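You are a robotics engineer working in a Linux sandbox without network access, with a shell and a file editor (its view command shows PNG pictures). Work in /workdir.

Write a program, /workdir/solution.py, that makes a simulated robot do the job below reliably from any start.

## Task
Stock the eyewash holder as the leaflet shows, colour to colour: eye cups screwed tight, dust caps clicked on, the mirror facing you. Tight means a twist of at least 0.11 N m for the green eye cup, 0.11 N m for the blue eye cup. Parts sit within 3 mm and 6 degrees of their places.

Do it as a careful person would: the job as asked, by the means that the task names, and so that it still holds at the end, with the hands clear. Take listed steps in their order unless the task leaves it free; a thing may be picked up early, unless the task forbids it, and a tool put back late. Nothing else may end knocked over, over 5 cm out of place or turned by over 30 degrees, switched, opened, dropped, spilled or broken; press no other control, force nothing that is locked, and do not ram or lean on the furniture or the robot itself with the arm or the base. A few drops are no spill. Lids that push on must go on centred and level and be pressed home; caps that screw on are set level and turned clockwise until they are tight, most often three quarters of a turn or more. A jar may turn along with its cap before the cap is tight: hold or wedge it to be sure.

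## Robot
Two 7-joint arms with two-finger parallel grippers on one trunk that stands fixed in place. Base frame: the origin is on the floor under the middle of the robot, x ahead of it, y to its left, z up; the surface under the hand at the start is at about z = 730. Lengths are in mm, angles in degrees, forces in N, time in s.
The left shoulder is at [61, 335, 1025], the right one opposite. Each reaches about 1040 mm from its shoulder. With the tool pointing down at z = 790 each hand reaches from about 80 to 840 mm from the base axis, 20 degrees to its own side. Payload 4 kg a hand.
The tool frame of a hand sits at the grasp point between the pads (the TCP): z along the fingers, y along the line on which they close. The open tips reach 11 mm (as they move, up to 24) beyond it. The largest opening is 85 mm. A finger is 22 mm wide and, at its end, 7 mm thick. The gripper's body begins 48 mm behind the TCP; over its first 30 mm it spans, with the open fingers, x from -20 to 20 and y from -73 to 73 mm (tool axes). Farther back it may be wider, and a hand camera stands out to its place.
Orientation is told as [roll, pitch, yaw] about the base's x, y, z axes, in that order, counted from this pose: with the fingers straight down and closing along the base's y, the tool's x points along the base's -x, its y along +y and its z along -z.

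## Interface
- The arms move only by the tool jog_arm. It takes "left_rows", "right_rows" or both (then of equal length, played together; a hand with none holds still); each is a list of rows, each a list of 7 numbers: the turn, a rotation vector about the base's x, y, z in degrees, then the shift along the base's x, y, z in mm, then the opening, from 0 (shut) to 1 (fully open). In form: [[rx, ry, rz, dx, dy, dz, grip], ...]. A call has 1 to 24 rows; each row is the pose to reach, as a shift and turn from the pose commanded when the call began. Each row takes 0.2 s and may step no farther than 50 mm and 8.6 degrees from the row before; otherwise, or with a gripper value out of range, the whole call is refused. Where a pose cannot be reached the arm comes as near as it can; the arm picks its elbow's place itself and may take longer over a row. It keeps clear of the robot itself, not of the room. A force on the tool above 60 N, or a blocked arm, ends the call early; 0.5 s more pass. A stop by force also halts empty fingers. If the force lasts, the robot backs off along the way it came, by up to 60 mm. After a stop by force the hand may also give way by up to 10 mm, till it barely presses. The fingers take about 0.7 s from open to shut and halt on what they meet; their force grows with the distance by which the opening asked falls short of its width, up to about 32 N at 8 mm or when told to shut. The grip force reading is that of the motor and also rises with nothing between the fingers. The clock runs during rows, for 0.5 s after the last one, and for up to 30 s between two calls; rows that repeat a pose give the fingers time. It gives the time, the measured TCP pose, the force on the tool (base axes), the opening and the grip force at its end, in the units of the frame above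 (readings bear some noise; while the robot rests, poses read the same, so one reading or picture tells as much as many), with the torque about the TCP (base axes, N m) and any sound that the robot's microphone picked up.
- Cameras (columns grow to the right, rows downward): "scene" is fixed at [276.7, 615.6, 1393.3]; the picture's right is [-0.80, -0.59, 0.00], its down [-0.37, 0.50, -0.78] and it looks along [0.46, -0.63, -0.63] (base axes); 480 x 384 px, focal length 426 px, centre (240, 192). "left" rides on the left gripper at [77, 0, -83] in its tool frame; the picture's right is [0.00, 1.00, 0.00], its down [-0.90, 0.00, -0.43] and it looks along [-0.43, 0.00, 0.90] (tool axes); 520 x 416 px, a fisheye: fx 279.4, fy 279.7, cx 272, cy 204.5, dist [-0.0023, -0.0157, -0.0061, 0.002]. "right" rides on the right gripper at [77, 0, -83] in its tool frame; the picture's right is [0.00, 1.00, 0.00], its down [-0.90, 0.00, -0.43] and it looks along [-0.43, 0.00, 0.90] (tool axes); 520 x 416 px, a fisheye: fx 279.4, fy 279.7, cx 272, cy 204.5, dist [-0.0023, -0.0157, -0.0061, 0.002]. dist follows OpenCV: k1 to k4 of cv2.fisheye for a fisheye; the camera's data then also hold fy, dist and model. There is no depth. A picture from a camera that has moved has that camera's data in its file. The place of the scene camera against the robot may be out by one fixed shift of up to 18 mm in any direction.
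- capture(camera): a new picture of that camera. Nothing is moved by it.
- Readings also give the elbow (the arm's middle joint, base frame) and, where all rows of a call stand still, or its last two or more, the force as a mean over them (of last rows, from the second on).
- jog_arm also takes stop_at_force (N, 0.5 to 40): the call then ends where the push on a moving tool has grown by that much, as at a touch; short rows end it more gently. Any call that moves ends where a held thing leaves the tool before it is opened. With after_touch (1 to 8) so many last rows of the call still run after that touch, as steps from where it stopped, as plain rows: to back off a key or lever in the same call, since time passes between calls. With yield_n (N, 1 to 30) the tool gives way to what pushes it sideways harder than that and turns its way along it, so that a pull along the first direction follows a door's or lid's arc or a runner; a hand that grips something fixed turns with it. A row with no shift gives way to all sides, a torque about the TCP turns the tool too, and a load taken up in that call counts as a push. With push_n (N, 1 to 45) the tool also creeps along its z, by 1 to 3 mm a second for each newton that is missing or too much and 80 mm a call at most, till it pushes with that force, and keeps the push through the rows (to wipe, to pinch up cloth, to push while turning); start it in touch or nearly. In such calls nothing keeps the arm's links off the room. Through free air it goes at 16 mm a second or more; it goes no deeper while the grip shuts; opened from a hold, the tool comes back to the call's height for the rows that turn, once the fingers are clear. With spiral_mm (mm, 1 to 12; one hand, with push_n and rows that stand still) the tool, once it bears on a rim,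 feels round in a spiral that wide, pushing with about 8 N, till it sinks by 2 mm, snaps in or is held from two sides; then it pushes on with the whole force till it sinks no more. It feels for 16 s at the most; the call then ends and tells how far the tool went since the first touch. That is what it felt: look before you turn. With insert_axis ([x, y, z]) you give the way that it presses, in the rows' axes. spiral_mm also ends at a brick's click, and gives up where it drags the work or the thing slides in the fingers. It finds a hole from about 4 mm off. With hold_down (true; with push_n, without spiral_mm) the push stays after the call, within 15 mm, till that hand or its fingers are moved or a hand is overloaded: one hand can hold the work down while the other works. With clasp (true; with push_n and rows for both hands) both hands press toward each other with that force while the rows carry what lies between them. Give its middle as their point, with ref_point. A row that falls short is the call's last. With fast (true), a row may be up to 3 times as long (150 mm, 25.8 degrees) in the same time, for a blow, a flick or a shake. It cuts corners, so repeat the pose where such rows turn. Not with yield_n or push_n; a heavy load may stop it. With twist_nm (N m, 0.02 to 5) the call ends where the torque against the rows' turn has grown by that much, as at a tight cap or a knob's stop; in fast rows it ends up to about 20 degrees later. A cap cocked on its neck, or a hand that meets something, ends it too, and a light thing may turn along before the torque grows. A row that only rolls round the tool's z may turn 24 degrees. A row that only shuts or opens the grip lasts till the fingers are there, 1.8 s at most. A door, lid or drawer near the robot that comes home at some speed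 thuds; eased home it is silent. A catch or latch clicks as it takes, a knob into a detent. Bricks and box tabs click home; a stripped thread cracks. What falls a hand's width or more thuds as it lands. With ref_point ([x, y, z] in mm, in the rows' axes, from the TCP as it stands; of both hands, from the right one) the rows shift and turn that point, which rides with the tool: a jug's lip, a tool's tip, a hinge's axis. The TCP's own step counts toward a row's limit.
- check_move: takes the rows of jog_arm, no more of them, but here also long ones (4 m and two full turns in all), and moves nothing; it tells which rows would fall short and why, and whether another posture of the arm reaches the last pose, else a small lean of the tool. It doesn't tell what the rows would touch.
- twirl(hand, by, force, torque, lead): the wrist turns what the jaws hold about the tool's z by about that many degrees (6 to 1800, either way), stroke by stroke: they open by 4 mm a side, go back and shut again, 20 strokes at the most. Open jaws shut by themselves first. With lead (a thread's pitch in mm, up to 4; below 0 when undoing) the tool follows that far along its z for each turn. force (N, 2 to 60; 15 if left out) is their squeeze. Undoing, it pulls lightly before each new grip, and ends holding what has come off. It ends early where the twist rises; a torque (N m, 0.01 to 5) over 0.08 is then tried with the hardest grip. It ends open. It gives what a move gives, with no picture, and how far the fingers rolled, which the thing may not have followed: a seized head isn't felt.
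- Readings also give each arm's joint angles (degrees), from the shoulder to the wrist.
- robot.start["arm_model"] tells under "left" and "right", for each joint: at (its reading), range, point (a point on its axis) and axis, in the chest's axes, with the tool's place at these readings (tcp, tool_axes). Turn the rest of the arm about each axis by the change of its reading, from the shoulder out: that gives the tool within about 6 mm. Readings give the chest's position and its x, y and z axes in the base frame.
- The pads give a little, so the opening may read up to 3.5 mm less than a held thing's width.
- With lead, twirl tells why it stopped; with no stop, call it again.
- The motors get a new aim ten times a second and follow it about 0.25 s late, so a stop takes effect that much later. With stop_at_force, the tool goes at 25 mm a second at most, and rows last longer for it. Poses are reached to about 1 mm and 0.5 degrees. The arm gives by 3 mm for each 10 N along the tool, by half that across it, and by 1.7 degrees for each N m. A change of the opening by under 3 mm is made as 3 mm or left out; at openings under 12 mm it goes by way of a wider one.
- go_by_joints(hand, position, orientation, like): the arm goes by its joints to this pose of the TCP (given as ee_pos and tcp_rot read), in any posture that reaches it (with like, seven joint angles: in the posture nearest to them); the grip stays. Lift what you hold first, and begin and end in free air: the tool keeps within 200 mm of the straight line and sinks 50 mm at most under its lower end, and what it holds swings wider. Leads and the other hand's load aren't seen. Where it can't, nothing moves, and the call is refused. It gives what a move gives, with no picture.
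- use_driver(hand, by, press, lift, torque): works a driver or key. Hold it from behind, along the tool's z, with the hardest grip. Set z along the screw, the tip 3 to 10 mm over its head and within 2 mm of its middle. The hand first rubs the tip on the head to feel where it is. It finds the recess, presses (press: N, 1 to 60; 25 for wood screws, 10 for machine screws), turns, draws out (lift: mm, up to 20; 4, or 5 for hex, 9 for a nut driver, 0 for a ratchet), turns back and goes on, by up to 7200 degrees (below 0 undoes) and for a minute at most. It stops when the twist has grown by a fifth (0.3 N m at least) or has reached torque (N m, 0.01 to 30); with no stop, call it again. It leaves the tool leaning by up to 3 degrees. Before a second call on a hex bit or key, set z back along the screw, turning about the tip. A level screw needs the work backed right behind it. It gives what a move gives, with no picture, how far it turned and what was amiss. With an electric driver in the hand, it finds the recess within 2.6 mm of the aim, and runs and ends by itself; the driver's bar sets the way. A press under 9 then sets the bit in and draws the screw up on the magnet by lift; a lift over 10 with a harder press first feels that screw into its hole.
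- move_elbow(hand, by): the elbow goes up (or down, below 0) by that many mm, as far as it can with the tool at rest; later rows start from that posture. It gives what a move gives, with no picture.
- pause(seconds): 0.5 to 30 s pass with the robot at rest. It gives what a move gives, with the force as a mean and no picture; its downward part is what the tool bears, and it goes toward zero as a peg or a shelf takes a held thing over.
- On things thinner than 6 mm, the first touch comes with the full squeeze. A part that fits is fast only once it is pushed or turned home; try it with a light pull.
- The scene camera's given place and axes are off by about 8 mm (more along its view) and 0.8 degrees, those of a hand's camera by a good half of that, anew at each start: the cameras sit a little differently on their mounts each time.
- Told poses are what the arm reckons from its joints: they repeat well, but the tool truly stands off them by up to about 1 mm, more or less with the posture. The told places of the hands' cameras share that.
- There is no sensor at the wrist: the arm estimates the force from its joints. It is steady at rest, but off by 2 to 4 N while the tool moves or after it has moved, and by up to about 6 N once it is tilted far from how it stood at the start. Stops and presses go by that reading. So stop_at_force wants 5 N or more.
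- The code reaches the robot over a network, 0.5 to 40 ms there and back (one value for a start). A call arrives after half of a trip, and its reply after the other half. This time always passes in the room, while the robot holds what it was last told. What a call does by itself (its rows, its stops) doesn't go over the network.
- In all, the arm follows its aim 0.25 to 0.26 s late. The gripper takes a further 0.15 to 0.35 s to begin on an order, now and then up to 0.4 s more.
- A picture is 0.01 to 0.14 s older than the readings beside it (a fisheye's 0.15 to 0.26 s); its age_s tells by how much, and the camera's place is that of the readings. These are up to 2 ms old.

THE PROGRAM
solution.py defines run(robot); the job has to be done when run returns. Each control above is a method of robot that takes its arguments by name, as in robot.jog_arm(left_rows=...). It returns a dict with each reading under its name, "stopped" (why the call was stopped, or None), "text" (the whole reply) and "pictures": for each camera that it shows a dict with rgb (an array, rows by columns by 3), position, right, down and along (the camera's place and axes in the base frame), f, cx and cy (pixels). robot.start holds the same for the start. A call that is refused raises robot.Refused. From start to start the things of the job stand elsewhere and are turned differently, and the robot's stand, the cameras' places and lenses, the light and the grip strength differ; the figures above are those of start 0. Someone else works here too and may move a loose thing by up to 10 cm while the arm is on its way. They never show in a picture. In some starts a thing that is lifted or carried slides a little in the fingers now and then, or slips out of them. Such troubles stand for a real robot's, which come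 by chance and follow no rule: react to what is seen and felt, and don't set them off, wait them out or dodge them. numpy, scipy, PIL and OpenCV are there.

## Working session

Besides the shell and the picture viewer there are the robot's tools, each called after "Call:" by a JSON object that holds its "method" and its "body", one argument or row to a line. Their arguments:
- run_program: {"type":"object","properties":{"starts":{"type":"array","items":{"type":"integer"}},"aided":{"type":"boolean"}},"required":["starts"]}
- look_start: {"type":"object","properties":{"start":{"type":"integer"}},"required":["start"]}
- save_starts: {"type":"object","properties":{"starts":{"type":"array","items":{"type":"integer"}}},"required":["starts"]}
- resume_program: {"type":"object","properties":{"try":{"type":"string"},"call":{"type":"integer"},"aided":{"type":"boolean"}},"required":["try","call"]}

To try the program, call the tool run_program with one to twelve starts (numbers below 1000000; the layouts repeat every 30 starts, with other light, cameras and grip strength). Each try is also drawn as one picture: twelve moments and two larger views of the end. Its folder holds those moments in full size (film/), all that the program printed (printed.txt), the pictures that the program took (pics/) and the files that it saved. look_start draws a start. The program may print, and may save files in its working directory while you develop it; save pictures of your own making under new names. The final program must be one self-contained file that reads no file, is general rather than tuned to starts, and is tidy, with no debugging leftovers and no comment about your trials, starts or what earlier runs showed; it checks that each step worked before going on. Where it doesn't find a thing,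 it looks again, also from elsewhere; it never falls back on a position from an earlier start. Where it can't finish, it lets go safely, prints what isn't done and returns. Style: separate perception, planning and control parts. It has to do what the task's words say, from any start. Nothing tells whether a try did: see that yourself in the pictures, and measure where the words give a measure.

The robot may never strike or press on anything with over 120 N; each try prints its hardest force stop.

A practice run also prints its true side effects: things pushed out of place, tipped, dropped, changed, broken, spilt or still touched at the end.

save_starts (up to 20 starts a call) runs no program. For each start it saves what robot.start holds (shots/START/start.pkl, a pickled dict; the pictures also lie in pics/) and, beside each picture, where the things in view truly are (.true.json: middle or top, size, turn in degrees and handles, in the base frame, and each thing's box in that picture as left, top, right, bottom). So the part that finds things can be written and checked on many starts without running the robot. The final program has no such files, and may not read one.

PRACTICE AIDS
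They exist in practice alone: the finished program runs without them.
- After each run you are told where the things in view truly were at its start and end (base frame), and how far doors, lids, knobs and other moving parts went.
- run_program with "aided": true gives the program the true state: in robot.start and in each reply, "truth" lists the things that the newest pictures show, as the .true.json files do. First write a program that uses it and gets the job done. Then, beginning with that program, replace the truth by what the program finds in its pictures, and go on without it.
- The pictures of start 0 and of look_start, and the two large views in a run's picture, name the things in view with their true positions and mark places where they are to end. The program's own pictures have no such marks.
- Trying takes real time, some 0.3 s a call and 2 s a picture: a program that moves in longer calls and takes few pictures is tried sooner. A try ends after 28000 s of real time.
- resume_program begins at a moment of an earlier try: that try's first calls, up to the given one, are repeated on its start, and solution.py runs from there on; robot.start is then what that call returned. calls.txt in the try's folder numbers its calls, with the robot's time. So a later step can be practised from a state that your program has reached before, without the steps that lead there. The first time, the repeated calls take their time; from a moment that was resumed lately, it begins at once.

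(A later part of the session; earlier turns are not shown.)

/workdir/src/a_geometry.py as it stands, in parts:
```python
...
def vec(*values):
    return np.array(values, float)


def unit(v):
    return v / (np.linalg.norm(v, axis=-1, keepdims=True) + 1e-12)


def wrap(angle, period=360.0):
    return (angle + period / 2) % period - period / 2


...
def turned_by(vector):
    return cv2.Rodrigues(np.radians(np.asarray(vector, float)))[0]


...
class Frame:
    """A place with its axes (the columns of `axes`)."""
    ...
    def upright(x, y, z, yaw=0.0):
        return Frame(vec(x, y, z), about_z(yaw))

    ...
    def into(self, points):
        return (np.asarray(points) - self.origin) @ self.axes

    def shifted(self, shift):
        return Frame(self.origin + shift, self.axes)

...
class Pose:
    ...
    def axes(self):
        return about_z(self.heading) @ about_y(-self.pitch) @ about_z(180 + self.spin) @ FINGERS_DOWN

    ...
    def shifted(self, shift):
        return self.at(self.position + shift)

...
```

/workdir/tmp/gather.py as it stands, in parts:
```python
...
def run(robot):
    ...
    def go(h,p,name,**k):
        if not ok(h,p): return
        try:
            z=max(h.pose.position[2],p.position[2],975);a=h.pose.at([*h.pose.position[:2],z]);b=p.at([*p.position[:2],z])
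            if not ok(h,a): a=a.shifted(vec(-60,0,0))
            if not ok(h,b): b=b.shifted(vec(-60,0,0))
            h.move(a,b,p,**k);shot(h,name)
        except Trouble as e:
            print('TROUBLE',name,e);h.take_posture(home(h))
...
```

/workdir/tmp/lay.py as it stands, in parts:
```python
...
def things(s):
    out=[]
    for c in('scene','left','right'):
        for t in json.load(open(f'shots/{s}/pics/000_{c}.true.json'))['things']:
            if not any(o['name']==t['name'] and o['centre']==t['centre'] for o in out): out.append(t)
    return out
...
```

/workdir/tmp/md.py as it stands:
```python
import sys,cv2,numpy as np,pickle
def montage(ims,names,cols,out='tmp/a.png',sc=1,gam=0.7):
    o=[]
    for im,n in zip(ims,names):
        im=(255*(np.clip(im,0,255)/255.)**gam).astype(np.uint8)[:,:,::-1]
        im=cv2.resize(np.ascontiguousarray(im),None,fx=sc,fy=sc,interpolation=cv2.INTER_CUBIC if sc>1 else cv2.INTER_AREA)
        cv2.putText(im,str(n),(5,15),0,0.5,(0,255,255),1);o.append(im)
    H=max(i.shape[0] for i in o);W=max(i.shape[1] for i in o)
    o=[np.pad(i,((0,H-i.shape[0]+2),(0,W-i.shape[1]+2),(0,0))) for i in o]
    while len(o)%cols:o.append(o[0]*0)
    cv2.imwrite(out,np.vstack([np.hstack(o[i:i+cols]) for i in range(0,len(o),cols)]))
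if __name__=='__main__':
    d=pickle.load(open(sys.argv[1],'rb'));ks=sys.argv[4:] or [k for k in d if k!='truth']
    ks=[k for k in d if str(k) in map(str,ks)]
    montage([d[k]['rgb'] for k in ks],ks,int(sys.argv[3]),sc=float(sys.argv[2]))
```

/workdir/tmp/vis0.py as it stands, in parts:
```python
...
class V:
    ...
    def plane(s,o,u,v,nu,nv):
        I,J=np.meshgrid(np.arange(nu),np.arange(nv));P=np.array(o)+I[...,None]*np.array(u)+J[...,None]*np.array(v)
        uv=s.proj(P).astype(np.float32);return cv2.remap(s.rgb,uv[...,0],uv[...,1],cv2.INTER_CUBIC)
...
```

View /workdir/tmp/a.png

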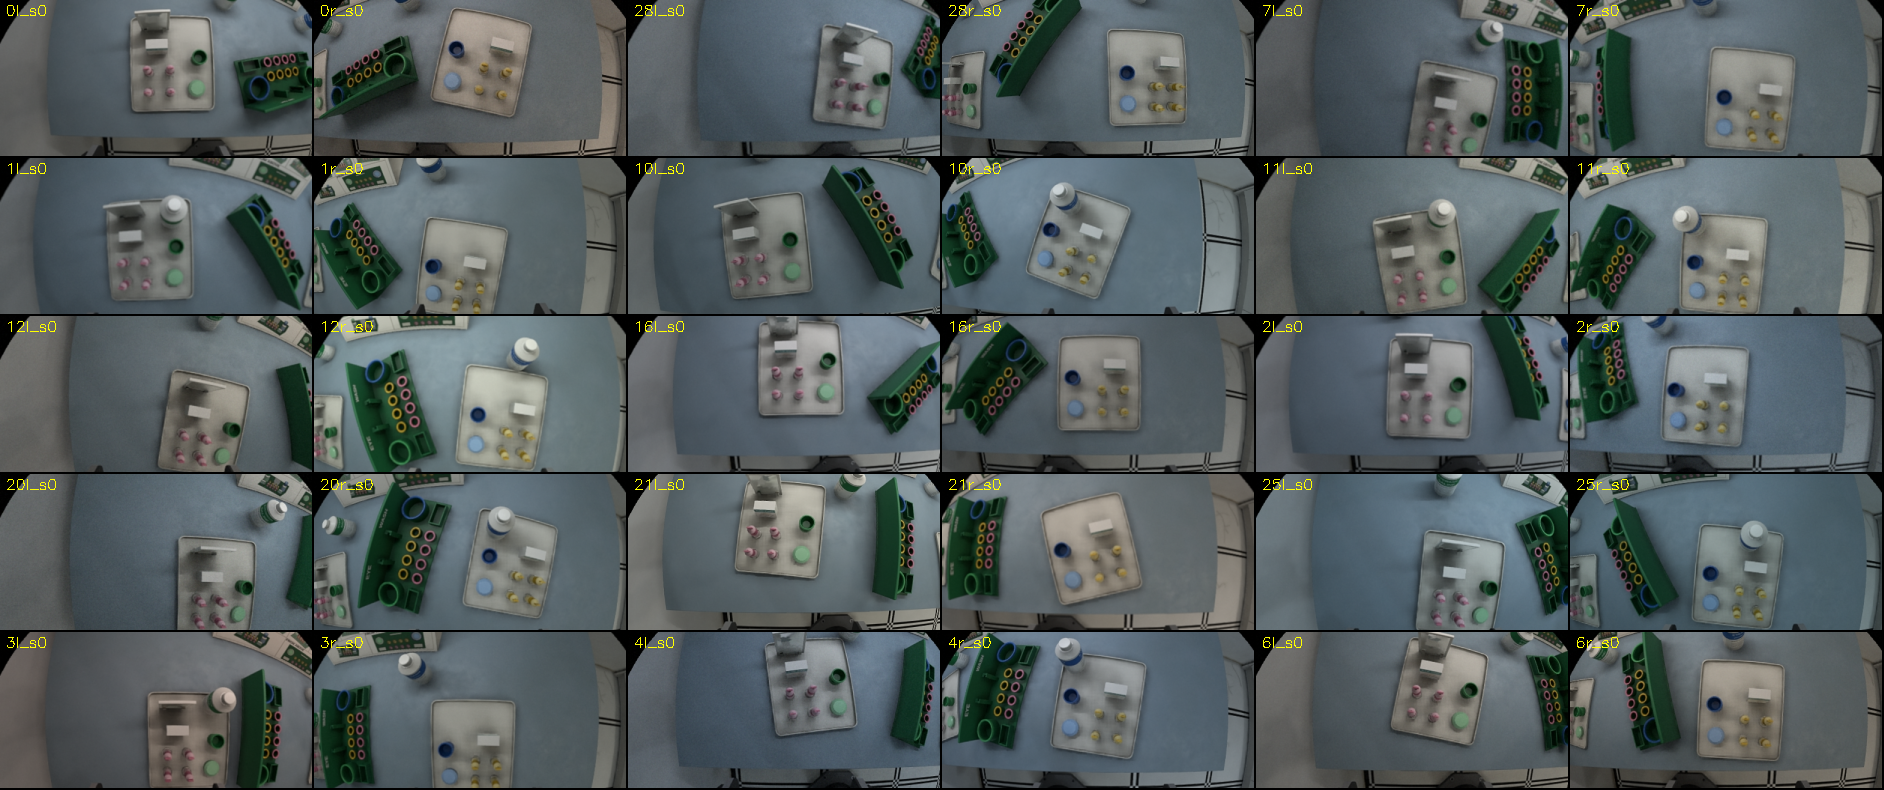

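```bash
cd /workdir; cat > src/b_models.py <<'EOF'


# ======================================================================================
# Models: the shapes of the parts, of the holder and of the gripper
# ======================================================================================

class Solid:
    """A convex body between two polygons, perhaps with a bore right through it."""

    def __init__(self, bottom, top, colour=None, bore=None, traced=True):
        self.bottom, self.top, self.colour, self.bore, self.traced = bottom, top, colour, bore, traced
        corners = np.vstack([bottom, top])
        self.low, self.high = corners.min(0), corners.max(0)
        ahead = np.roll(bottom, -1, 0) - bottom
        normals = unit(np.vstack([np.cross(ahead, top - bottom), np.cross(ahead[0], ahead[1]),
                                  np.cross(ahead[0], ahead[1])]))
        anchors = np.vstack([bottom, bottom[0], top[0]])
        self.normals = normals * np.sign(((anchors - corners.mean(0)) * normals).sum(1))[:, None]
        self.offsets = (self.normals * anchors).sum(1)

    def distance(self, points):
        """Distance to the body (a little short of it off a corner), below 0 inside."""
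        outside = (points @ self.normals.T - self.offsets).max(-1)
        if self.bore is None:
            return outside
        return np.maximum(outside, -(points @ self.bore.normals[:-2].T - self.bore.offsets[:-2]).max(-1))

    def entry(self, eye, rays):
        """How far each ray goes before it meets the body, and the normal of the face it meets."""
        enter, leave, face_in, _ = _span(self.normals, self.offsets, eye, rays)
        normal = self.normals[face_in]
        if self.bore is not None:
            bore_in, bore_out, _, face_out = _span(self.bore.normals[:-2], self.bore.offsets[:-2], eye, rays)
            through = (bore_in < enter) & (enter < bore_out)
            enter = np.where(through, bore_out, enter)
            normal = np.where(through[:, None], -self.bore.normals[face_out], normal)
        return np.where((enter < leave) & (enter > 0), enter, np.inf), normal

    def edges(self, eye):
        """Both ends of every edge that could show from the eye."""
        facing = self.normals[:-2] @ eye > self.offsets[:-2]
        shows = (facing != np.roll(facing, 1)) | (len(facing) == 4)
        rims = [self.bottom, self.top] + ([self.bore.bottom, self.bore.top] if self.bore else [])
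        return (np.vstack(rims + [self.bottom[shows]]),
                np.vstack([np.roll(rim, -1, 0) for rim in rims] + [self.top[shows]]))

    def skin(self, spacing):
        """Points all over the outside, with their normals."""
        def steps(length):
            return np.linspace(0, 1, max(2, math.ceil(length / spacing) + 1))
        points, normals = [], []
        count = len(self.bottom)
        girth = np.linalg.norm(self.top[1] - self.top[0])
        for i in range(0, count, 1 if count == 4 else max(1, min(4, int(spacing / girth)))):
            j = (i + 1) % count
            for across in steps(np.linalg.norm(self.top[j] - self.top[i]))[:-1]:
                a = self.bottom[i] + across * (self.bottom[j] - self.bottom[i])
                b = self.top[i] + across * (self.top[j] - self.top[i])
                rows = [(a, b, i)]
                for rim, end, face in ((self.bottom, a, -2), (self.top, b, -1)):
                    inner = rim.mean(0) if self.bore is None else (
                        self.bore.bottom if face == -2 else self.bore.top)[i] + end - rim[i]
                    rows.append((end + 0.25 * (inner - end), end + 0.75 * (inner - end), face))
                for start, end, face in rows:
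                    line = start + np.outer(steps(np.linalg.norm(end - start)), end - start)
                    points.append(line)
                    normals.append(np.tile(self.normals[face], (len(line), 1)))
        return np.vstack(points), np.vstack(normals)


def _span(normals, offsets, eye, rays):
    """Where rays enter and leave the space inside some planes, and through which of them."""
    rate = rays @ normals.T
    reach = (offsets - normals @ eye) / np.where(np.abs(rate) < 1e-9, 1e-9, rate)
    going_in = np.where(rate <= -1e-9, reach, -np.inf)
    going_out = np.where(rate > -1e-9, reach, np.inf)
    return going_in.max(1), going_out.min(1), going_in.argmax(1), going_out.argmin(1)


def _circle(x, y, z, radius):
    angles = np.linspace(0, 2 * np.pi, 32, endpoint=False)
    return vec(x, y, z) + radius * 1.003 * np.column_stack([np.cos(angles), np.sin(angles), 0 * angles])


def _oblong(x, y, z):
    return np.array([[x[0], y[0], z], [x[1], y[0], z], [x[1], y[1], z], [x[0], y[1], z]], float)


def drum(z, radius, colour=None, at=(0, 0), bore=None, traced=True):
    """An upright cylinder, or a cone if two radii are given."""
    lower, upper = np.broadcast_to(radius, 2)
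    hole = bore and drum(z, bore, at=at)
    return Solid(_circle(*at, z[0], lower), _circle(*at, z[1], upper), colour, hole, traced)


def block(x, y, z, colour=None, wall=None, traced=True):
    x, y = sorted(x), sorted(y)
    hole = wall and block((x[0] + wall, x[1] - wall), (y[0] + wall, y[1] - wall), z)
    return Solid(_oblong(x, y, z[0]), _oblong(x, y, z[1]), colour, hole, traced)


def link(start, end, half_thickness, half_width):
    """A bar between two points of the y-z plane."""
    start, end = vec(0, *start), vec(0, *end)
    along = unit(end - start)
    across = np.cross(along, vec(1, 0, 0)) * half_thickness
    section = np.array([vec(i * half_width, 0, 0) + j * across for i, j in ((-1, -1), (1, -1), (1, 1), (-1, 1))])
    overhang = along * half_thickness * 0.7
    return Solid(start - overhang + section, end + overhang + section)


class Shape:
    """A rigid thing made of solids."""

    def __init__(self, solids):
        self.solids = solids
        self.low = np.min([s.low for s in solids], 0)
        self.high = np.max([s.high for s in solids], 0)
        self.middle = (self.low + self.high) / 2
        self.radius = np.linalg.norm(self.high - self.low) / 2

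    def distance(self, points, limit):
        """The least distance of some points to the shape, at most `limit`."""
        points = points[np.all((points > self.low - limit) & (points < self.high + limit), 1)]
        for solid in self.solids if len(points) else ():
            margin = max(limit, 0.0)
            near = points[np.all((points > solid.low - margin) & (points < solid.high + margin), 1)]
            if len(near):
                limit = min(limit, float(solid.distance(near).min()))
        return limit

    def cast(self, eye, rays):
        """For each ray: the distance to the first hit, the solid that is hit, and the normal there."""
        depths, normals = zip(*(solid.entry(eye, rays) for solid in self.solids))
        first, each = np.argmin(depths, 0), np.arange(len(rays))
        return np.array(depths)[first, each], first, np.array(normals)[first, each]

    @lru_cache(maxsize=None)
    def skin(self, spacing):
        """Points on the outside with their normals and the numbers of their solids."""
        points, normals = zip(*(solid.skin(spacing) for solid in self.solids))
        owner = np.repeat(np.arange(len(points)), [len(p) for p in points])
        points, normals = np.vstack(points), np.vstack(normals)
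        bare = np.min([solid.distance(points + 0.3 * normals) for solid in self.solids], 0) > 0
        return points[bare], normals[bare], owner[bare]


class Kind(Shape):
    """A sort of thing.  Its frame sits in the middle of its foot, with x along its length.

    `period` is the turn after which it looks the same (0 for round things).  `key` tells how to
    spot it: a colour, the height at which that shows, and the size of the patch.
    `creased` marks light things, whose upper faces stand out against their own sides.
    """

    def __init__(self, name, solids, key, period=0, creased=False):
        super().__init__(solids)
        self.name, self.key, self.period, self.creased = name, key, period, creased
        self.height = self.high[2]


def bottle_kind(colour):
    return Kind(f"{colour} bottle", [
        drum((0, 62), 26, "white"), drum((62, 95), 26, colour), drum((95, 102), 26, "white"),
        drum((102, 115), (26, 13), "white"), drum((115, 130), 12, "white")], ("bright", 122, 36), creased=True)


def cup_kind(colour):
    return Kind(f"{colour} eye cup", [
        drum((0, 19), 16, colour, bore=12.5), drum((19, 34), (13, 17.8), colour, bore=(9, 15.5)),
        drum((34, 42), 17.8, colour, bore=15.8)], (colour, 30, 32))


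def cap_kind(colour):
    return Kind(f"{colour} dust cap", [
        drum((0, 15), 20.7, f"pale {colour}"), drum((15, 19), (20.7, 15.5), f"pale {colour}")],
        (f"pale {colour}", 12, 38))


def pod_kind(colour):
    pale = f"pale {colour}"
    return Kind(f"{colour} pod", [
        drum((0, 12), 9, pale, traced=False), drum((12, 35), 9, pale), drum((35, 59), 9, colour),
        drum((59, 63), 9, pale), drum((63, 71), (9, 4), pale), block((-6, 6), (-1.5, 1.5), (71, 82), colour)],
        (colour, 58, 18), period=180)


BOTTLES = {colour: bottle_kind(colour) for colour in ("green", "blue")}
CUPS = {colour: cup_kind(colour) for colour in ("green", "blue")}
CAPS = {colour: cap_kind(colour) for colour in ("green", "blue")}
PODS = {colour: pod_kind(colour) for colour in ("yellow", "pink")}
PACK = Kind("eye pad pack", [
    block((-24, 24), (-11, 11), (0, 44), "white"), block((-24, 24), (-11, 11), (44, 62), "white")],
    ("bright", 62, 26), period=180, creased=True)
MIRROR = Kind("mirror", [block((-35, 35), (-3, 3), (0, 118))], ("bright", 118, 20), period=180, creased=True)

TRAY_FLOOR = 4.0
TRAY = Kind("tray", [
    block((-95, 95), (-115, 115), (0, TRAY_FLOOR), "white", traced=False),
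    block((-95, 95), (-115, 115), (TRAY_FLOOR, 12), "white", wall=4)], ("white", 4, 200), period=180)

HOLDER_FLOOR = 8.0
WELLS = {"green": (-112, 17), "blue": (112, 17)}
SOCKETS = {colour: [(x, y) for x in (-54, 54, -18, 18)] for colour, y in (("yellow", -5), ("pink", -45))}
POCKETS = [(-112, -45), (112, -45)]
RAILS = (0, 45)
PLATE = (56.5, 64.5)
SOCKET_RIM, WELL_RIM, POCKET_RIM, RAIL_RIM = 30.0, 46.5, 31.0, 70.0


def holder_kind():
    solids = [block((-150, 150), (-66, 66), (0, HOLDER_FLOOR), "green", traced=False),
              block((-150, 150), PLATE, (HOLDER_FLOOR, 112), "green", traced=False)]
    for colour, places in SOCKETS.items():
        for at in places:
            solids += [drum((HOLDER_FLOOR, 26), 13, "green", at, bore=9.8, traced=False),
                       drum((26, SOCKET_RIM), 13.3, colour, at, bore=9.6)]
    for colour, at in WELLS.items():
        solids += [drum((HOLDER_FLOOR, 41), 31, "green", at, bore=27, traced=False),
                   drum((41, WELL_RIM), 31.3, colour, at, bore=26.7, traced=False)]
    for x, y in POCKETS:
        solids.append(block((x - 28, x + 28), (y - 15, y + 15), (HOLDER_FLOOR, POCKET_RIM), "green", 3.2, False))
    for side in (-1, 1):
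        solids.append(block((side * 30, side * 41), (38, 52), (HOLDER_FLOOR, RAIL_RIM), "green", traced=False))
    return Kind("holder", solids, ("rings", SOCKET_RIM, 90), period=360)


HOLDER = holder_kind()


def fingertip(opening):
    """How far the fingertips reach beyond the TCP."""
    return math.sqrt(57.5 ** 2 - (opening / 2 - 5.7) ** 2) - 33


@lru_cache(maxsize=None)
def gripper(opening):
    """The hand in its tool frame, at an opening in whole mm."""
    tip, half = fingertip(opening), opening / 2
    swing = math.radians(45.8 * (1 - opening / 85))
    solids = [block((-15, 15), (-25, 25), (-66, -48)), block((-20, 20), (-42, 42), (-100, -66)),
              drum((-150, -100), 39), drum((-300, -150), 44), block((62, 104), (-16, 16), (-114, -81)),
              block((39, 64), (-6, 6), (-126, -102)), block((40, 86), (-46, 46), (-170, -145)),
              block((-55, -32), (-16, 16), (-120, -82))]
    for side in (-1, 1):
        knuckle, heel = (side * (half + 7.5), tip - 44.5), (side * (half + 25.5), tip - 51)
        crank = (side * (30.6 + 31.5 * math.cos(swing) + 4.1 * math.sin(swing)),
                 -83.5 + 31.5 * math.sin(swing) - 4.1 * math.cos(swing))
        solids += [block((-11, 11), (side * half, side * (half + 7.5)), (tip - 39, tip)),
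                   link((side * 13.2, -77.5), knuckle, 6.3, 19.5), link(knuckle, heel, 6, 13.5),
                   link(heel, crank, 6, 13.5), link(crank, (side * 30.6, -83.5), 7, 8)]
    return Shape(solids)


@dataclass(eq=False)
class Thing:
    """A shape at a place."""
    kind: Shape
    frame: Frame
    score: float = 1.0

    @property
    def middle(self):
        return self.frame.out(self.kind.middle)

    def depth(self, eye, rays):
        """How far rays from an eye go before they meet the thing."""
        depth = np.full(len(rays), np.inf)
        to_middle = self.middle - eye
        near = to_middle @ to_middle - (rays @ to_middle) ** 2 < self.kind.radius ** 2
        if near.any():
            depth[near] = self.kind.cast(self.frame.into(eye), rays[near] @ self.frame.axes)[0]
        return depth
EOF
cat > src/c_perception.py <<'EOF'


# ======================================================================================
# Perception
# ======================================================================================

class View:
    """A picture of a hand camera.  `mount` corrects the camera's told place (shift and turn)."""

    def __init__(self, picture, tool, opening, mount):
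        self.lens = picture
        self.rgb = cv2.GaussianBlur(np.asarray(picture["rgb"], np.float32), (0, 0), 0.6)
        u, _, v = np.linalg.svd(np.column_stack([picture["right"], picture["down"], picture["along"]]))
        self.told = Frame(vec(*picture["position"]), u @ v)
        self.tool = tool
        self.hand = Thing(gripper(int(round(np.clip(opening, 0, 85)))), tool)
        self.set_mount(mount)

    def set_mount(self, mount):
        self.camera = self.told @ Frame(mount[:3], turned_by(mount[3:]))
        self.eye = self.camera.origin

    def project(self, points):
        local, lens = self.camera.into(points), self.lens
        off_axis = np.hypot(local[..., 0], local[..., 1]) + 1e-9
        angle = np.minimum(np.arctan2(off_axis, local[..., 2]), 1.4)
        scale = angle * np.polyval([*lens["dist"][::-1], 1], angle * angle) / off_axis
        return np.stack([lens["f"] * scale * local[..., 0] + lens["cx"],
                         lens["fy"] * scale * local[..., 1] + lens["cy"]], -1)

    def covers(self, pixels):
        """Which pixels lie in the picture and within the lens's bright circle."""
        rows, columns = self.rgb.shape[:2]
        inside = np.all((pixels > 4) & (pixels < [columns - 5, rows - 5]), -1)
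        return inside & (np.linalg.norm(pixels - [self.lens["cx"], self.lens["cy"]], axis=-1) < 268)

    def sees(self, points, things=()):
        """Which points are in the picture, with neither the hand nor one of the things before them."""
        sight = points - self.eye
        distance = np.linalg.norm(sight, axis=1)
        rays = sight / distance[:, None]
        seen = self.covers(self.project(points))
        for thing in (self.hand, *things):
            seen[seen] = thing.depth(self.eye, rays[seen]) > distance[seen] - 1.0
        return seen


def sample(image, pixels):
    """Values of an image between its pixels."""
    flat = np.asarray(pixels, np.float32).reshape(-1, 2)
    padded = np.resize(flat, (-(-len(flat) // 1024), 1024, 2))
    values = cv2.remap(image, padded, None, cv2.INTER_LINEAR)
    return values.reshape(-1, *image.shape[2:])[:len(flat)].reshape(*np.shape(pixels)[:-1], *image.shape[2:])


def outline(view, thing, others=()):
    """Points where the thing should show an edge, and the edges' directions, in the thing's frame."""
    kind, eye = thing.kind, thing.frame.into(view.eye)
    pixel = np.linalg.norm(eye - kind.middle) / view.lens["f"]
    starts, ends = (np.vstack(e) for e in zip(*(s.edges(eye) for s in kind.solids if s.traced)))
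    spans = np.linalg.norm(np.cross(ends - starts, unit(starts - eye)), axis=1)
    marks = np.arange(0.5, spans.sum(), max(1.6 * pixel, spans.sum() / 900))
    edge = np.searchsorted(np.cumsum(spans), marks)
    points = ends[edge] + (starts - ends)[edge] * ((np.cumsum(spans)[edge] - marks) / spans[edge])[:, None]
    along = unit(ends - starts)[edge]
    across = unit(np.cross(along, points - eye)) * 0.35
    distance = np.linalg.norm(points - eye, axis=1)
    (depth_a, solid_a, normal_a), (depth_b, solid_b, normal_b) = (
        kind.cast(eye, unit(points + side * across - eye)) for side in (-1, 1))
    depth_a, depth_b = np.minimum(depth_a, 1e4), np.minimum(depth_b, 1e4)
    colours = np.array([str(s.colour) for s in kind.solids])
    unhidden = np.maximum(depth_a, depth_b) > distance - 1.0
    shows = (colours[solid_a] != colours[solid_b]) | (np.maximum(depth_a, depth_b) > distance + 5)
    if kind.creased:
        shows |= np.abs(normal_a[:, 2] - normal_b[:, 2]) > 0.6
    keep = unhidden & shows & (np.minimum(depth_a, depth_b) < 1e4)
    for side in (-1, 1):
        keep[keep] = view.sees(thing.frame.out(points[keep] + side * across[keep] * 6 * pixel), others)
    return points[keep], along[keep]


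def edge_normals(view, points, along):
    pixels = view.project(points)
    tangent = unit(view.project(points + 0.1 * along) - pixels)
    return pixels, np.stack([tangent[..., 1], -tangent[..., 0]], -1)


def find_edges(view, pixels, normals, reach):
    """Look for an edge to either side of each pixel: its offset along the normal and its contrast."""
    step = 0.25
    offsets = np.arange(-reach - 1, reach + 1.01, step)
    aside = np.stack([normals[:, 1], -normals[:, 0]], -1)[:, None]
    line = pixels[:, None] + offsets[None, :, None] * normals[:, None]
    profile = sum(sample(view.rgb, line + k * aside) for k in (-0.7, 0, 0.7)) / 3
    slope = np.linalg.norm(profile[:, 6:] - profile[:, :-6], axis=2)
    before, at, after = slope[:, :-2], slope[:, 1:-1], slope[:, 2:]
    offsets = offsets[4:-4]
    peaks = np.where((at >= before) & (at > after), np.sqrt(at) * np.exp(-0.7 * (offsets / reach) ** 2), 0)
    each, best = np.arange(len(pixels)), peaks.argmax(1)
    before, at, after = before[each, best], at[each, best], after[each, best]
    fine = np.clip((before - after) / (2 * (before - 2 * at + after) - 1e-9), -1, 1)
    return offsets[best] + step * fine, np.where(peaks[each, best] > 0, at, 0)


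class Matches:
    """The edges of a picture that belong to a thing's outline."""

    def __init__(self, view, frame, points, along, reach):
        self.view, self.points = view, points
        pixels, self.normals = edge_normals(view, frame.out(points), along @ frame.axes.T)
        self.offset, self.contrast = find_edges(view, pixels, self.normals, reach)
        self.pixels = pixels + self.normals * self.offset[:, None]
        self.weight = np.clip((self.contrast - 4) / 14, 0, 1) ** 0.5

    def errors(self, frame):
        return ((self.view.project(frame.out(self.points)) - self.pixels) * self.normals).sum(1) * self.weight


def displaced(frame, amounts, freedoms, pivot):
    """The frame after a motion: `freedoms` has one row (shift, turn about the pivot) for each amount."""
    motion = amounts @ freedoms
    turn = turned_by(motion[3:])
    return Frame(pivot + turn @ (frame.origin - pivot) + motion[:3], turn @ frame.axes)


def solve(errors, count, softness):
    """Robust least squares for some amounts that are expected to be of the order of 1."""
    def all_errors(amounts):
        misfit = errors(amounts) / softness
        return np.r_[np.sign(misfit) * np.sqrt(np.log1p(misfit ** 2)) * softness, 0.5 * amounts]
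    return least_squares(all_errors, np.zeros(count), max_nfev=8, diff_step=None).x


def on_table(kind):
    """The ways in which a standing thing may be off: two shifts and, unless it is round, a turn."""
    return np.diag([10.0, 10, 0, 0, 0, 15])[[0, 1, 5] if kind.period else [0, 1]]


def fit(view, thing, freedoms, others=(), reaches=(3.0, 2.0, 1.5)):
    """Move a thing until its outline lies on the picture's edges."""
    frame, total, pivot = thing.frame, np.zeros(len(freedoms)), thing.middle
    points, along = outline(view, thing, others)
    if len(points) < 12:
        return Thing(thing.kind, frame, 0.0)
    for reach in reaches:
        matches = Matches(view, frame, points, along, reach)
        total = solve(lambda a: matches.errors(displaced(thing.frame, a, freedoms, pivot)), len(freedoms), reach / 4)
        frame = displaced(thing.frame, total, freedoms, pivot)
    matches = Matches(view, frame, points, along, 1.5)
    return Thing(thing.kind, frame, float(np.mean(matches.weight * np.exp(-(matches.offset / 1.0) ** 2))))


def calibrate(views, holder):
    """Find a camera's mount, and the holder's place, from views of the sockets from several sides."""
    freedoms, scale = on_table(HOLDER), vec(4, 4, 4, 0.6, 0.6, 0.6)
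    frames = [fit(view, holder_seen, freedoms).frame for view, holder_seen in zip(views, holder)]
    start, pivot = frames[0], frames[0].origin
    outlines = [outline(view, Thing(HOLDER, frame)) for view, frame in zip(views, frames)]

    def apply(amounts):
        for view in views:
            view.set_mount(amounts[:6] * scale)
        return displaced(start, amounts[6:], freedoms, pivot)

    def errors(amounts):
        frame = apply(amounts)
        return np.concatenate([m.errors(frame) for m in matches])

    for reach, softness in ((2.5, 8.0), (2.5, 1.0), (1.5, 0.5)):
        matches = [Matches(view, frame, *lines, reach) for view, frame, lines in zip(views, frames, outlines)]
        amounts = solve(errors, 9, softness)
        frames = [apply(amounts)] * len(views)
    return amounts[:6] * scale, frames[0], float(np.median(np.abs(errors(amounts))))
EOF
cat > tmp/dev.py <<'EOF'
import sys,glob,pickle,time,re
sys.path.insert(0,'/workdir/tmp')
from md import montage
exec(compile(''.join(open(f).read() for f in sorted(glob.glob('/workdir/src/[a-z]_*.py'))),'sol','exec'))
np.set_printoptions(suppress=True,precision=2,linewidth=200)
FILES=sorted(glob.glob('/workdir/runs/01[89]*/data.pkl'))
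def kind_of(n):
    c=n.split()[0]
    return HOLDER if 'holder' in n else BOTTLES[c] if 'bottle' in n else CUPS[c] if 'cup' in n else CAPS[c] if 'cap' in n else PODS[c] if 'pod' in n else PACK if 'pack' in n else MIRROR
def true_things(T):
    return [Thing(kind_of(t['name']),Frame.upright(*t['centre'][:2],t['foot_top_z'][0],t['yaw'])) for t in T]
def mkview(p,mount=np.zeros(6)): return View(p,Frame(*p['tool']),p['width'],mount)
def draw(view,things,others=(),sc=3,box=None,gain=1.3):
    P=[view.project(t.frame.out(outline(view,t,[o for o in others if o is not t])[0])) for t in things];P=np.vstack(P)
    if box is None:
        c=view.project(things[0].middle) if len(P)==0 else (P.min(0)+P.max(0))/2;box=(c[0]-150/sc*1.0,c[1]-150/sc,300/sc,300/sc)
    x,y,w,h=box;M=np.array([[sc,0,-x*sc],[0,sc,-y*sc]],float)
    im=cv2.warpAffine(np.asarray(view.lens['rgb']),M,(int(w*sc),int(h*sc)),flags=cv2.INTER_CUBIC).astype(np.float32)*gain
    for u,v in (P-[x,y])*sc:
        if 0<=u<im.shape[1]-1 and 0<=v<im.shape[0]-1: im[int(round(v)),int(round(u))]=(255,0,0)
    return im
def grid_init(view,t,span=12,step=2):
    pts,al=outline(view,t);best=None
    if len(pts)<10: return t
    ch=view.rgb[...,0];P,N,own=t.kind.skin(4.)
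    k=np.array([t.kind.solids[i].colour in('yellow','pink') for i in own])&(N[:,2]>.9);P=t.frame.out(P[k])
    g=np.arange(-span,span+.1,step);D=np.array([[a,b,0] for a in g for b in g])
    s=sample(ch,view.project(P[None]+D[:,None])).mean(1)
    return Thing(t.kind,t.frame.shifted(D[s.argmax()]))
EOF
cat > tmp/t_cal.py <<'EOF'
from dev import *
out={}
for f in FILES:
    d=pickle.load(open(f,'rb'));T=true_things(d['truth']);H=[t for t in T if t.kind is HOLDER][-1]
    for h in 'lr':
        ks=[k for k in d if re.match(h+'_(c\\d|h0)',k)]
        if '28' in f and h=='l': continue
        t0=time.time();vs=[mkview(d[k]) for k in ks]
        m,fr,res=calibrate(vs,[grid_init(v,H) for v in vs]);out[f,h]=m
        per=[fit(v,Thing(HOLDER,fr),on_table(HOLDER)) for v in vs]
        print(f[-20:-9],h,len(ks),m,(fr.origin-H.frame.origin)[:2],round(wrap(fr.yaw-H.frame.yaw),1),'res %.2f'%res,np.array([np.linalg.norm(p.frame.origin-fr.origin) for p in per]),np.array([p.score for p in per]),'%.1fs'%(time.time()-t0))
pickle.dump(out,open('tmp/mounts.pkl','wb'))
EOF
python tmp/t_cal.py
```

```text
/018_start0 l 5 [ 3.56  3.18 -6.91 -0.27 -0.35 -0.15] [1.56 0.57] -0.3 res 0.19 [0.02 0.14 0.12 0.14 0.06] [0.95 0.92 0.94 0.78 0.95] 1.1s
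/018_start0 r 5 [-2.49 -3.31  7.25  0.3   0.34 -0.4 ] [ 1.79 -0.74] 0.2 res 0.20 [0.01 0.06 0.06 0.25 0.02] [0.94 0.87 0.92 0.7  0.92] 0.8s
018_start28 r 4 [ 5.51 -3.65 -9.5   0.12 -0.27 -0.35] [1.1  0.03] 0.1 res 0.19 [0.06 0.23 0.1  0.18] [0.93 0.92 0.89 0.89] 0.7s
/018_start7 l 5 [-3.09 -6.17 -6.93 -0.56  0.33  0.29] [-0.77  1.5 ] 0.1 res 0.22 [0.04 0.08 0.13 0.19 0.06] [0.91 0.91 0.92 0.86 0.92] 0.8s
/018_start7 r 5 [-3.06 -2.21  6.47 -0.53  0.4   0.03] [0.88 2.05] 0.7 res 0.20 [0.02 0.25 0.06 0.27 0.21] [0.94 0.92 0.93 0.8  0.93] 0.8s
/019_start1 l 5 [ 0.79 -3.72  4.   -0.48  0.44 -1.23] [-0.01 -1.42] 0.7 res 0.23 [0.06 0.18 0.16 0.29 0.19] [0.91 0.92 0.93 0.85 0.93] 0.8s
/019_start1 r 5 [-0.05  2.97 -8.4  -0.21 -0.22  0.7 ] [ 0.13 -1.09] -0.6 res 0.17 [0.03 0.12 0.04 0.11 0.09] [0.96 0.91 0.93 0.74 0.93] 0.8s
019_start10 l 5 [-3.35 -0.35  4.65  0.54 -0.47  1.08] [ 1.07 -1.27] -1.1 res 0.20 [0.1  0.28 0.05 0.2  0.14] [0.94 0.9  0.92 0.76 0.92] 0.8s
019_start10 r 3 [-4.01  2.6  -6.75  0.4   0.45 -0.43] [ 0.8  -2.08] 0.7 res 0.16 [0.07 0.07 0.  ] [0.95 0.91 0.94] 0.5s
019_start11 l 5 [-5.22  0.21 -1.5   0.19  0.58 -0.08] [-1.18 -0.19] -0.1 res 0.23 [0.05 0.11 0.26 0.49 0.15] [0.91 0.91 0.92 0.81 0.92] 0.8s
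019_start11 r 5 [-0.79 -0.34 -2.6  -0.44 -0.25  0.  ] [-1.04 -1.41] 0.2 res 0.22 [0.02 0.44 0.16 0.2  0.26] [0.94 0.92 0.94 0.8  0.93] 0.8s
019_start12 l 4 [-1.61  2.33  4.54 -0.24  0.28 -0.58] [ 0.87 -0.66] 0.2 res 0.18 [0.03 0.07 0.15 0.23] [0.94 0.9  0.93 0.76] 0.6s
019_start12 r 5 [-1.25 -0.55  2.93 -0.37 -0.42 -0.04] [ 0.2  -1.01] -0.4 res 0.18 [0.01 0.04 0.13 0.21 0.03] [0.95 0.93 0.93 0.78 0.93] 0.8s
019_start16 l 5 [-0.95 -2.15  1.78 -0.5  -0.41 -0.35] [-0.76 -0.84] 0.9 res 0.23 [0.11 0.44 0.02 0.17 0.24] [0.94 0.91 0.93 0.77 0.92] 0.8s
019_start16 r 5 [-5.57 -1.8  -9.38 -0.45  0.65  0.55] [ 0.95 -1.04] 0.0 res 0.20 [0.1  0.27 0.05 0.02 0.05] [0.94 0.92 0.94 0.81 0.94] 0.8s
/019_start2 l 3 [ 3.18 -2.12  2.26 -0.46  0.33 -0.31] [ 0.61 -0.88] -0.0 res 0.16 [0.01 0.02 0.  ] [0.95 0.94 0.94] 0.5s
/019_start2 r 3 [ 0.31 -0.95  2.21 -0.51 -0.41 -0.81] [ 0.34 -1.03] 0.4 res 0.18 [0.03 0.01 0.01] [0.94 0.93 0.94] 0.5s
019_start20 l 3 [-0.77 -1.99  6.69 -0.08 -0.25 -0.02] [-0.53 -1.42] 0.3 res 0.18 [0.01 0.04 0.01] [0.94 0.89 0.92] 0.5s
019_start20 r 5 [ 0.29 -2.59  0.23 -0.04 -0.36  0.61] [-0.34 -2.2 ] -0.1 res 0.19 [0.02 0.08 0.16 0.14 0.01] [0.95 0.92 0.92 0.77 0.94] 0.8s
019_start21 l 5 [-3.31  1.94 -1.85 -0.28  0.26 -0.26] [-0.58 -0.46] 0.4 res 0.21 [0.07 0.28 0.25 0.45 0.05] [0.94 0.89 0.93 0.73 0.92] 0.8s
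019_start21 r 5 [ 1.    0.38  6.46 -0.14  0.33 -0.39] [-0.34 -0.29] 0.4 res 0.21 [0.16 0.09 0.08 0.18 0.11] [0.93 0.91 0.93 0.81 0.93] 0.8s
019_start25 l 5 [-4.56  0.82 11.64  0.26  0.08 -0.21] [0.48 1.21] 0.1 res 0.19 [0.04 0.21 0.07 0.17 0.13] [0.94 0.88 0.92 0.73 0.91] 0.8s
019_start25 r 5 [-0.6   1.83 -0.62  0.07  0.12  0.05] [0.09 0.46] 0.2 res 0.18 [0.02 0.06 0.12 0.14 0.01] [0.95 0.89 0.92 0.73 0.92] 0.8s
/019_start3 l 5 [ 3.87 -2.66 -8.13 -0.46  0.25 -0.01] [-0.28 -1.36] 0.2 res 0.18 [0.06 0.16 0.1  0.17 0.09] [0.96 0.93 0.94 0.78 0.93] 0.8s
/019_start3 r 5 [ 1.99 -5.47 -4.11 -0.56  0.05 -0.1 ] [-0.5  -0.77] 0.4 res 0.18 [0.01 0.12 0.04 0.16 0.13] [0.95 0.93 0.94 0.78 0.94] 0.8s
/019_start4 l 3 [-0.78  2.74 -4.74 -0.59 -0.77 -0.04] [-1.26 -1.26] -0.1 res 0.18 [0.05 0.05 0.01] [0.94 0.9  0.92] 0.5s
/019_start4 r 5 [ 0.45  0.35  0.27  0.05  0.31 -0.05] [-0.23 -0.6 ] -0.4 res 0.19 [0.04 0.02 0.11 0.15 0.03] [0.94 0.91 0.93 0.75 0.92] 0.8s
/019_start6 l 3 [ 1.31  1.35  4.06 -0.4  -0.24  0.58] [-0.05  1.21] -0.8 res 0.18 [0.02 0.02 0.  ] [0.94 0.89 0.93] 0.5s
/019_start6 r 5 [-2.76  3.5  -1.37  0.28 -0.16 -0.1 ] [0.76 0.79] -0.2 res 0.19 [0.01 0.1  0.14 0.2  0.05] [0.95 0.88 0.92 0.74 0.92] 0.8s
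```

```bash
cd /workdir; ls; ls src tmp; wc -l src/*; cat src/a_geometry.py
```

```text
pics
runs
shots
solution.py
src
start0
tmp
src:
a_geometry.py
b_models.py
c_perception.py
e_control.py

tmp:
M259.npy
a.png
b.png
cal0.py
cal1.py
dev.py
g1.py
gather.py
kin.py
lay.py
lib0.py
lib1.py
m.py
md.py
mont.py
mounts.pkl
o.py
scenes0.png
scenes1.png
scenes2.png
t.pkl
t_cal.py
vis0.py
  173 src/a_geometry.py
  273 src/b_models.py
  173 src/c_perception.py
  122 src/e_control.py
  741 total
"""Stock an eyewash holder with two arms.

The holder is first turned to face the robot.  Then, in the leaflet's order, come the bottles,
the eye cups, the dust caps, the mirror, the yellow pods, the pink pods and the eye pad packs.

Parts of this file: geometry, models, perception, planning, control, and the job itself.
Lengths are in mm, angles in degrees, forces in N.
"""
import itertools
import math
from dataclasses import dataclass, field, replace
from functools import lru_cache

import cv2
import numpy as np
from scipy.ndimage import map_coordinates
from scipy.optimize import least_squares
from scipy.spatial.transform import Rotation

# ======================================================================================
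# Geometry
# ======================================================================================

TABLE = 730.0
UP = np.array([0.0, 0.0, 1.0])
FINGERS_DOWN = np.diag([-1.0, 1.0, -1.0])
SIDE = {"left": 1, "right": -1}


class Trouble(Exception):
    """A step did not work out."""


def vec(*values):
    return np.array(values, float)


def unit(v):
    return v / (np.linalg.norm(v, axis=-1, keepdims=True) + 1e-12)


def wrap(angle, period=360.0):
    return (angle + period / 2) % period - period / 2


def about_z(angle):
    c, s = math.cos(math.radians(angle)), math.sin(math.radians(angle))
    return np.array([[c, -s, 0], [s, c, 0], [0, 0, 1.0]])


def about_y(angle):
    c, s = math.cos(math.radians(angle)), math.sin(math.radians(angle))
    return np.array([[c, 0, s], [0, 1.0, 0], [-s, 0, c]])


def turned_by(vector):
    return cv2.Rodrigues(np.radians(np.asarray(vector, float)))[0]


def turn_vector(matrix):
    return Rotation.from_matrix(matrix).as_rotvec(degrees=True)


@dataclass(frozen=True, eq=False)
class Frame:
    """A place with its axes (the columns of `axes`)."""
    origin: np.ndarray
    axes: np.ndarray

    @staticmethod
    def upright(x, y, z, yaw=0.0):
        return Frame(vec(x, y, z), about_z(yaw))

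    def __matmul__(self, other):
        return Frame(self.out(other.origin), self.axes @ other.axes)

    def inverse(self):
        return Frame(-self.origin @ self.axes, self.axes.T)

    def out(self, points):
        return np.asarray(points) @ self.axes.T + self.origin

    def into(self, points):
        return (np.asarray(points) - self.origin) @ self.axes

    def shifted(self, shift):
        return Frame(self.origin + shift, self.axes)

    @property
    def yaw(self):
        return math.degrees(math.atan2(self.axes[1, 0], self.axes[0, 0]))

    @property
    def tilt(self):
        return math.degrees(math.acos(min(1.0, self.axes[2, 2])))


@dataclass(frozen=True, eq=False)
class Pose:
    """A pose of a hand.  The fingers lean by `pitch` from straight down toward `heading`.

    With `spin` 0 the camera is on the upper, leading side; with +-180 it is underneath.
    """
    position: np.ndarray
    heading: float = 0.0
    pitch: float = 0.0
    spin: float = 0.0

    @property
    def axes(self):
        return about_z(self.heading) @ about_y(-self.pitch) @ about_z(180 + self.spin) @ FINGERS_DOWN

    @property
    def frame(self):
        return Frame(self.position, self.axes)

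    def at(self, position):
        return replace(self, position=np.array(position, float))

    def shifted(self, shift):
        return self.at(self.position + shift)

    def raised(self, height):
        return self.shifted(UP * height)

    def backed(self, distance):
        return self.shifted(-self.axes[:, 2] * distance)

    def toward(self, other, share):
        def mix(a, b):
            return a + (b - a) * share
        return Pose(mix(self.position, other.position), mix(self.heading, other.heading),
                    mix(self.pitch, other.pitch), mix(self.spin, other.spin))

    def gap(self, other):
        """Distance and (at most) the angle on the way to another pose."""
        angle = math.hypot(abs(other.heading - self.heading) + abs(other.spin - self.spin),
                           other.pitch - self.pitch)
        return float(np.linalg.norm(other.position - self.position)), angle


UPPER_ARM, FOREARM, WRIST_TO_TCP = 420.8, 314.4, 309.5


def shoulder(hand):
    return vec(60, 330 * SIDE[hand], 1025)


def arm_joints(hand, pose, swivel=20.0):
    """Joint angles for a pose with the elbow up and a little out, or None if out of reach."""
    side, axes = SIDE[hand], pose.axes
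    to_wrist = pose.position - WRIST_TO_TCP * axes[:, 2] - shoulder(hand)
    span = np.linalg.norm(to_wrist)
    if not UPPER_ARM - FOREARM < span < UPPER_ARM + FOREARM:
        return None
    along = to_wrist / span
    above = unit(UP - along[2] * along)
    outward = np.cross(above, along) * side
    foot = (UPPER_ARM ** 2 - FOREARM ** 2 + span ** 2) / (2 * span)
    lift = math.cos(math.radians(swivel)) * above + math.sin(math.radians(swivel)) * outward
    elbow = along * foot + math.sqrt(UPPER_ARM ** 2 - foot ** 2) * lift
    upper, fore = elbow / UPPER_ARM, (to_wrist - elbow) / FOREARM
    hinge = unit(np.cross(upper, fore))
    at_elbow = np.column_stack([np.cross(hinge, upper), hinge, upper])
    bend = math.degrees(math.acos(upper @ fore))
    at_wrist = (at_elbow @ about_y(bend)).T @ axes @ about_z(180)
    angles = np.r_[_zyz(at_elbow), bend, _zyz(at_wrist)]
    return angles * [-side, 1, side, 1, side, 1, side]


def _zyz(m):
    return np.degrees([math.atan2(m[1, 2], m[0, 2]), math.acos(np.clip(m[2, 2], -1, 1)),
                       math.atan2(m[2, 1], -m[2, 0])])
```

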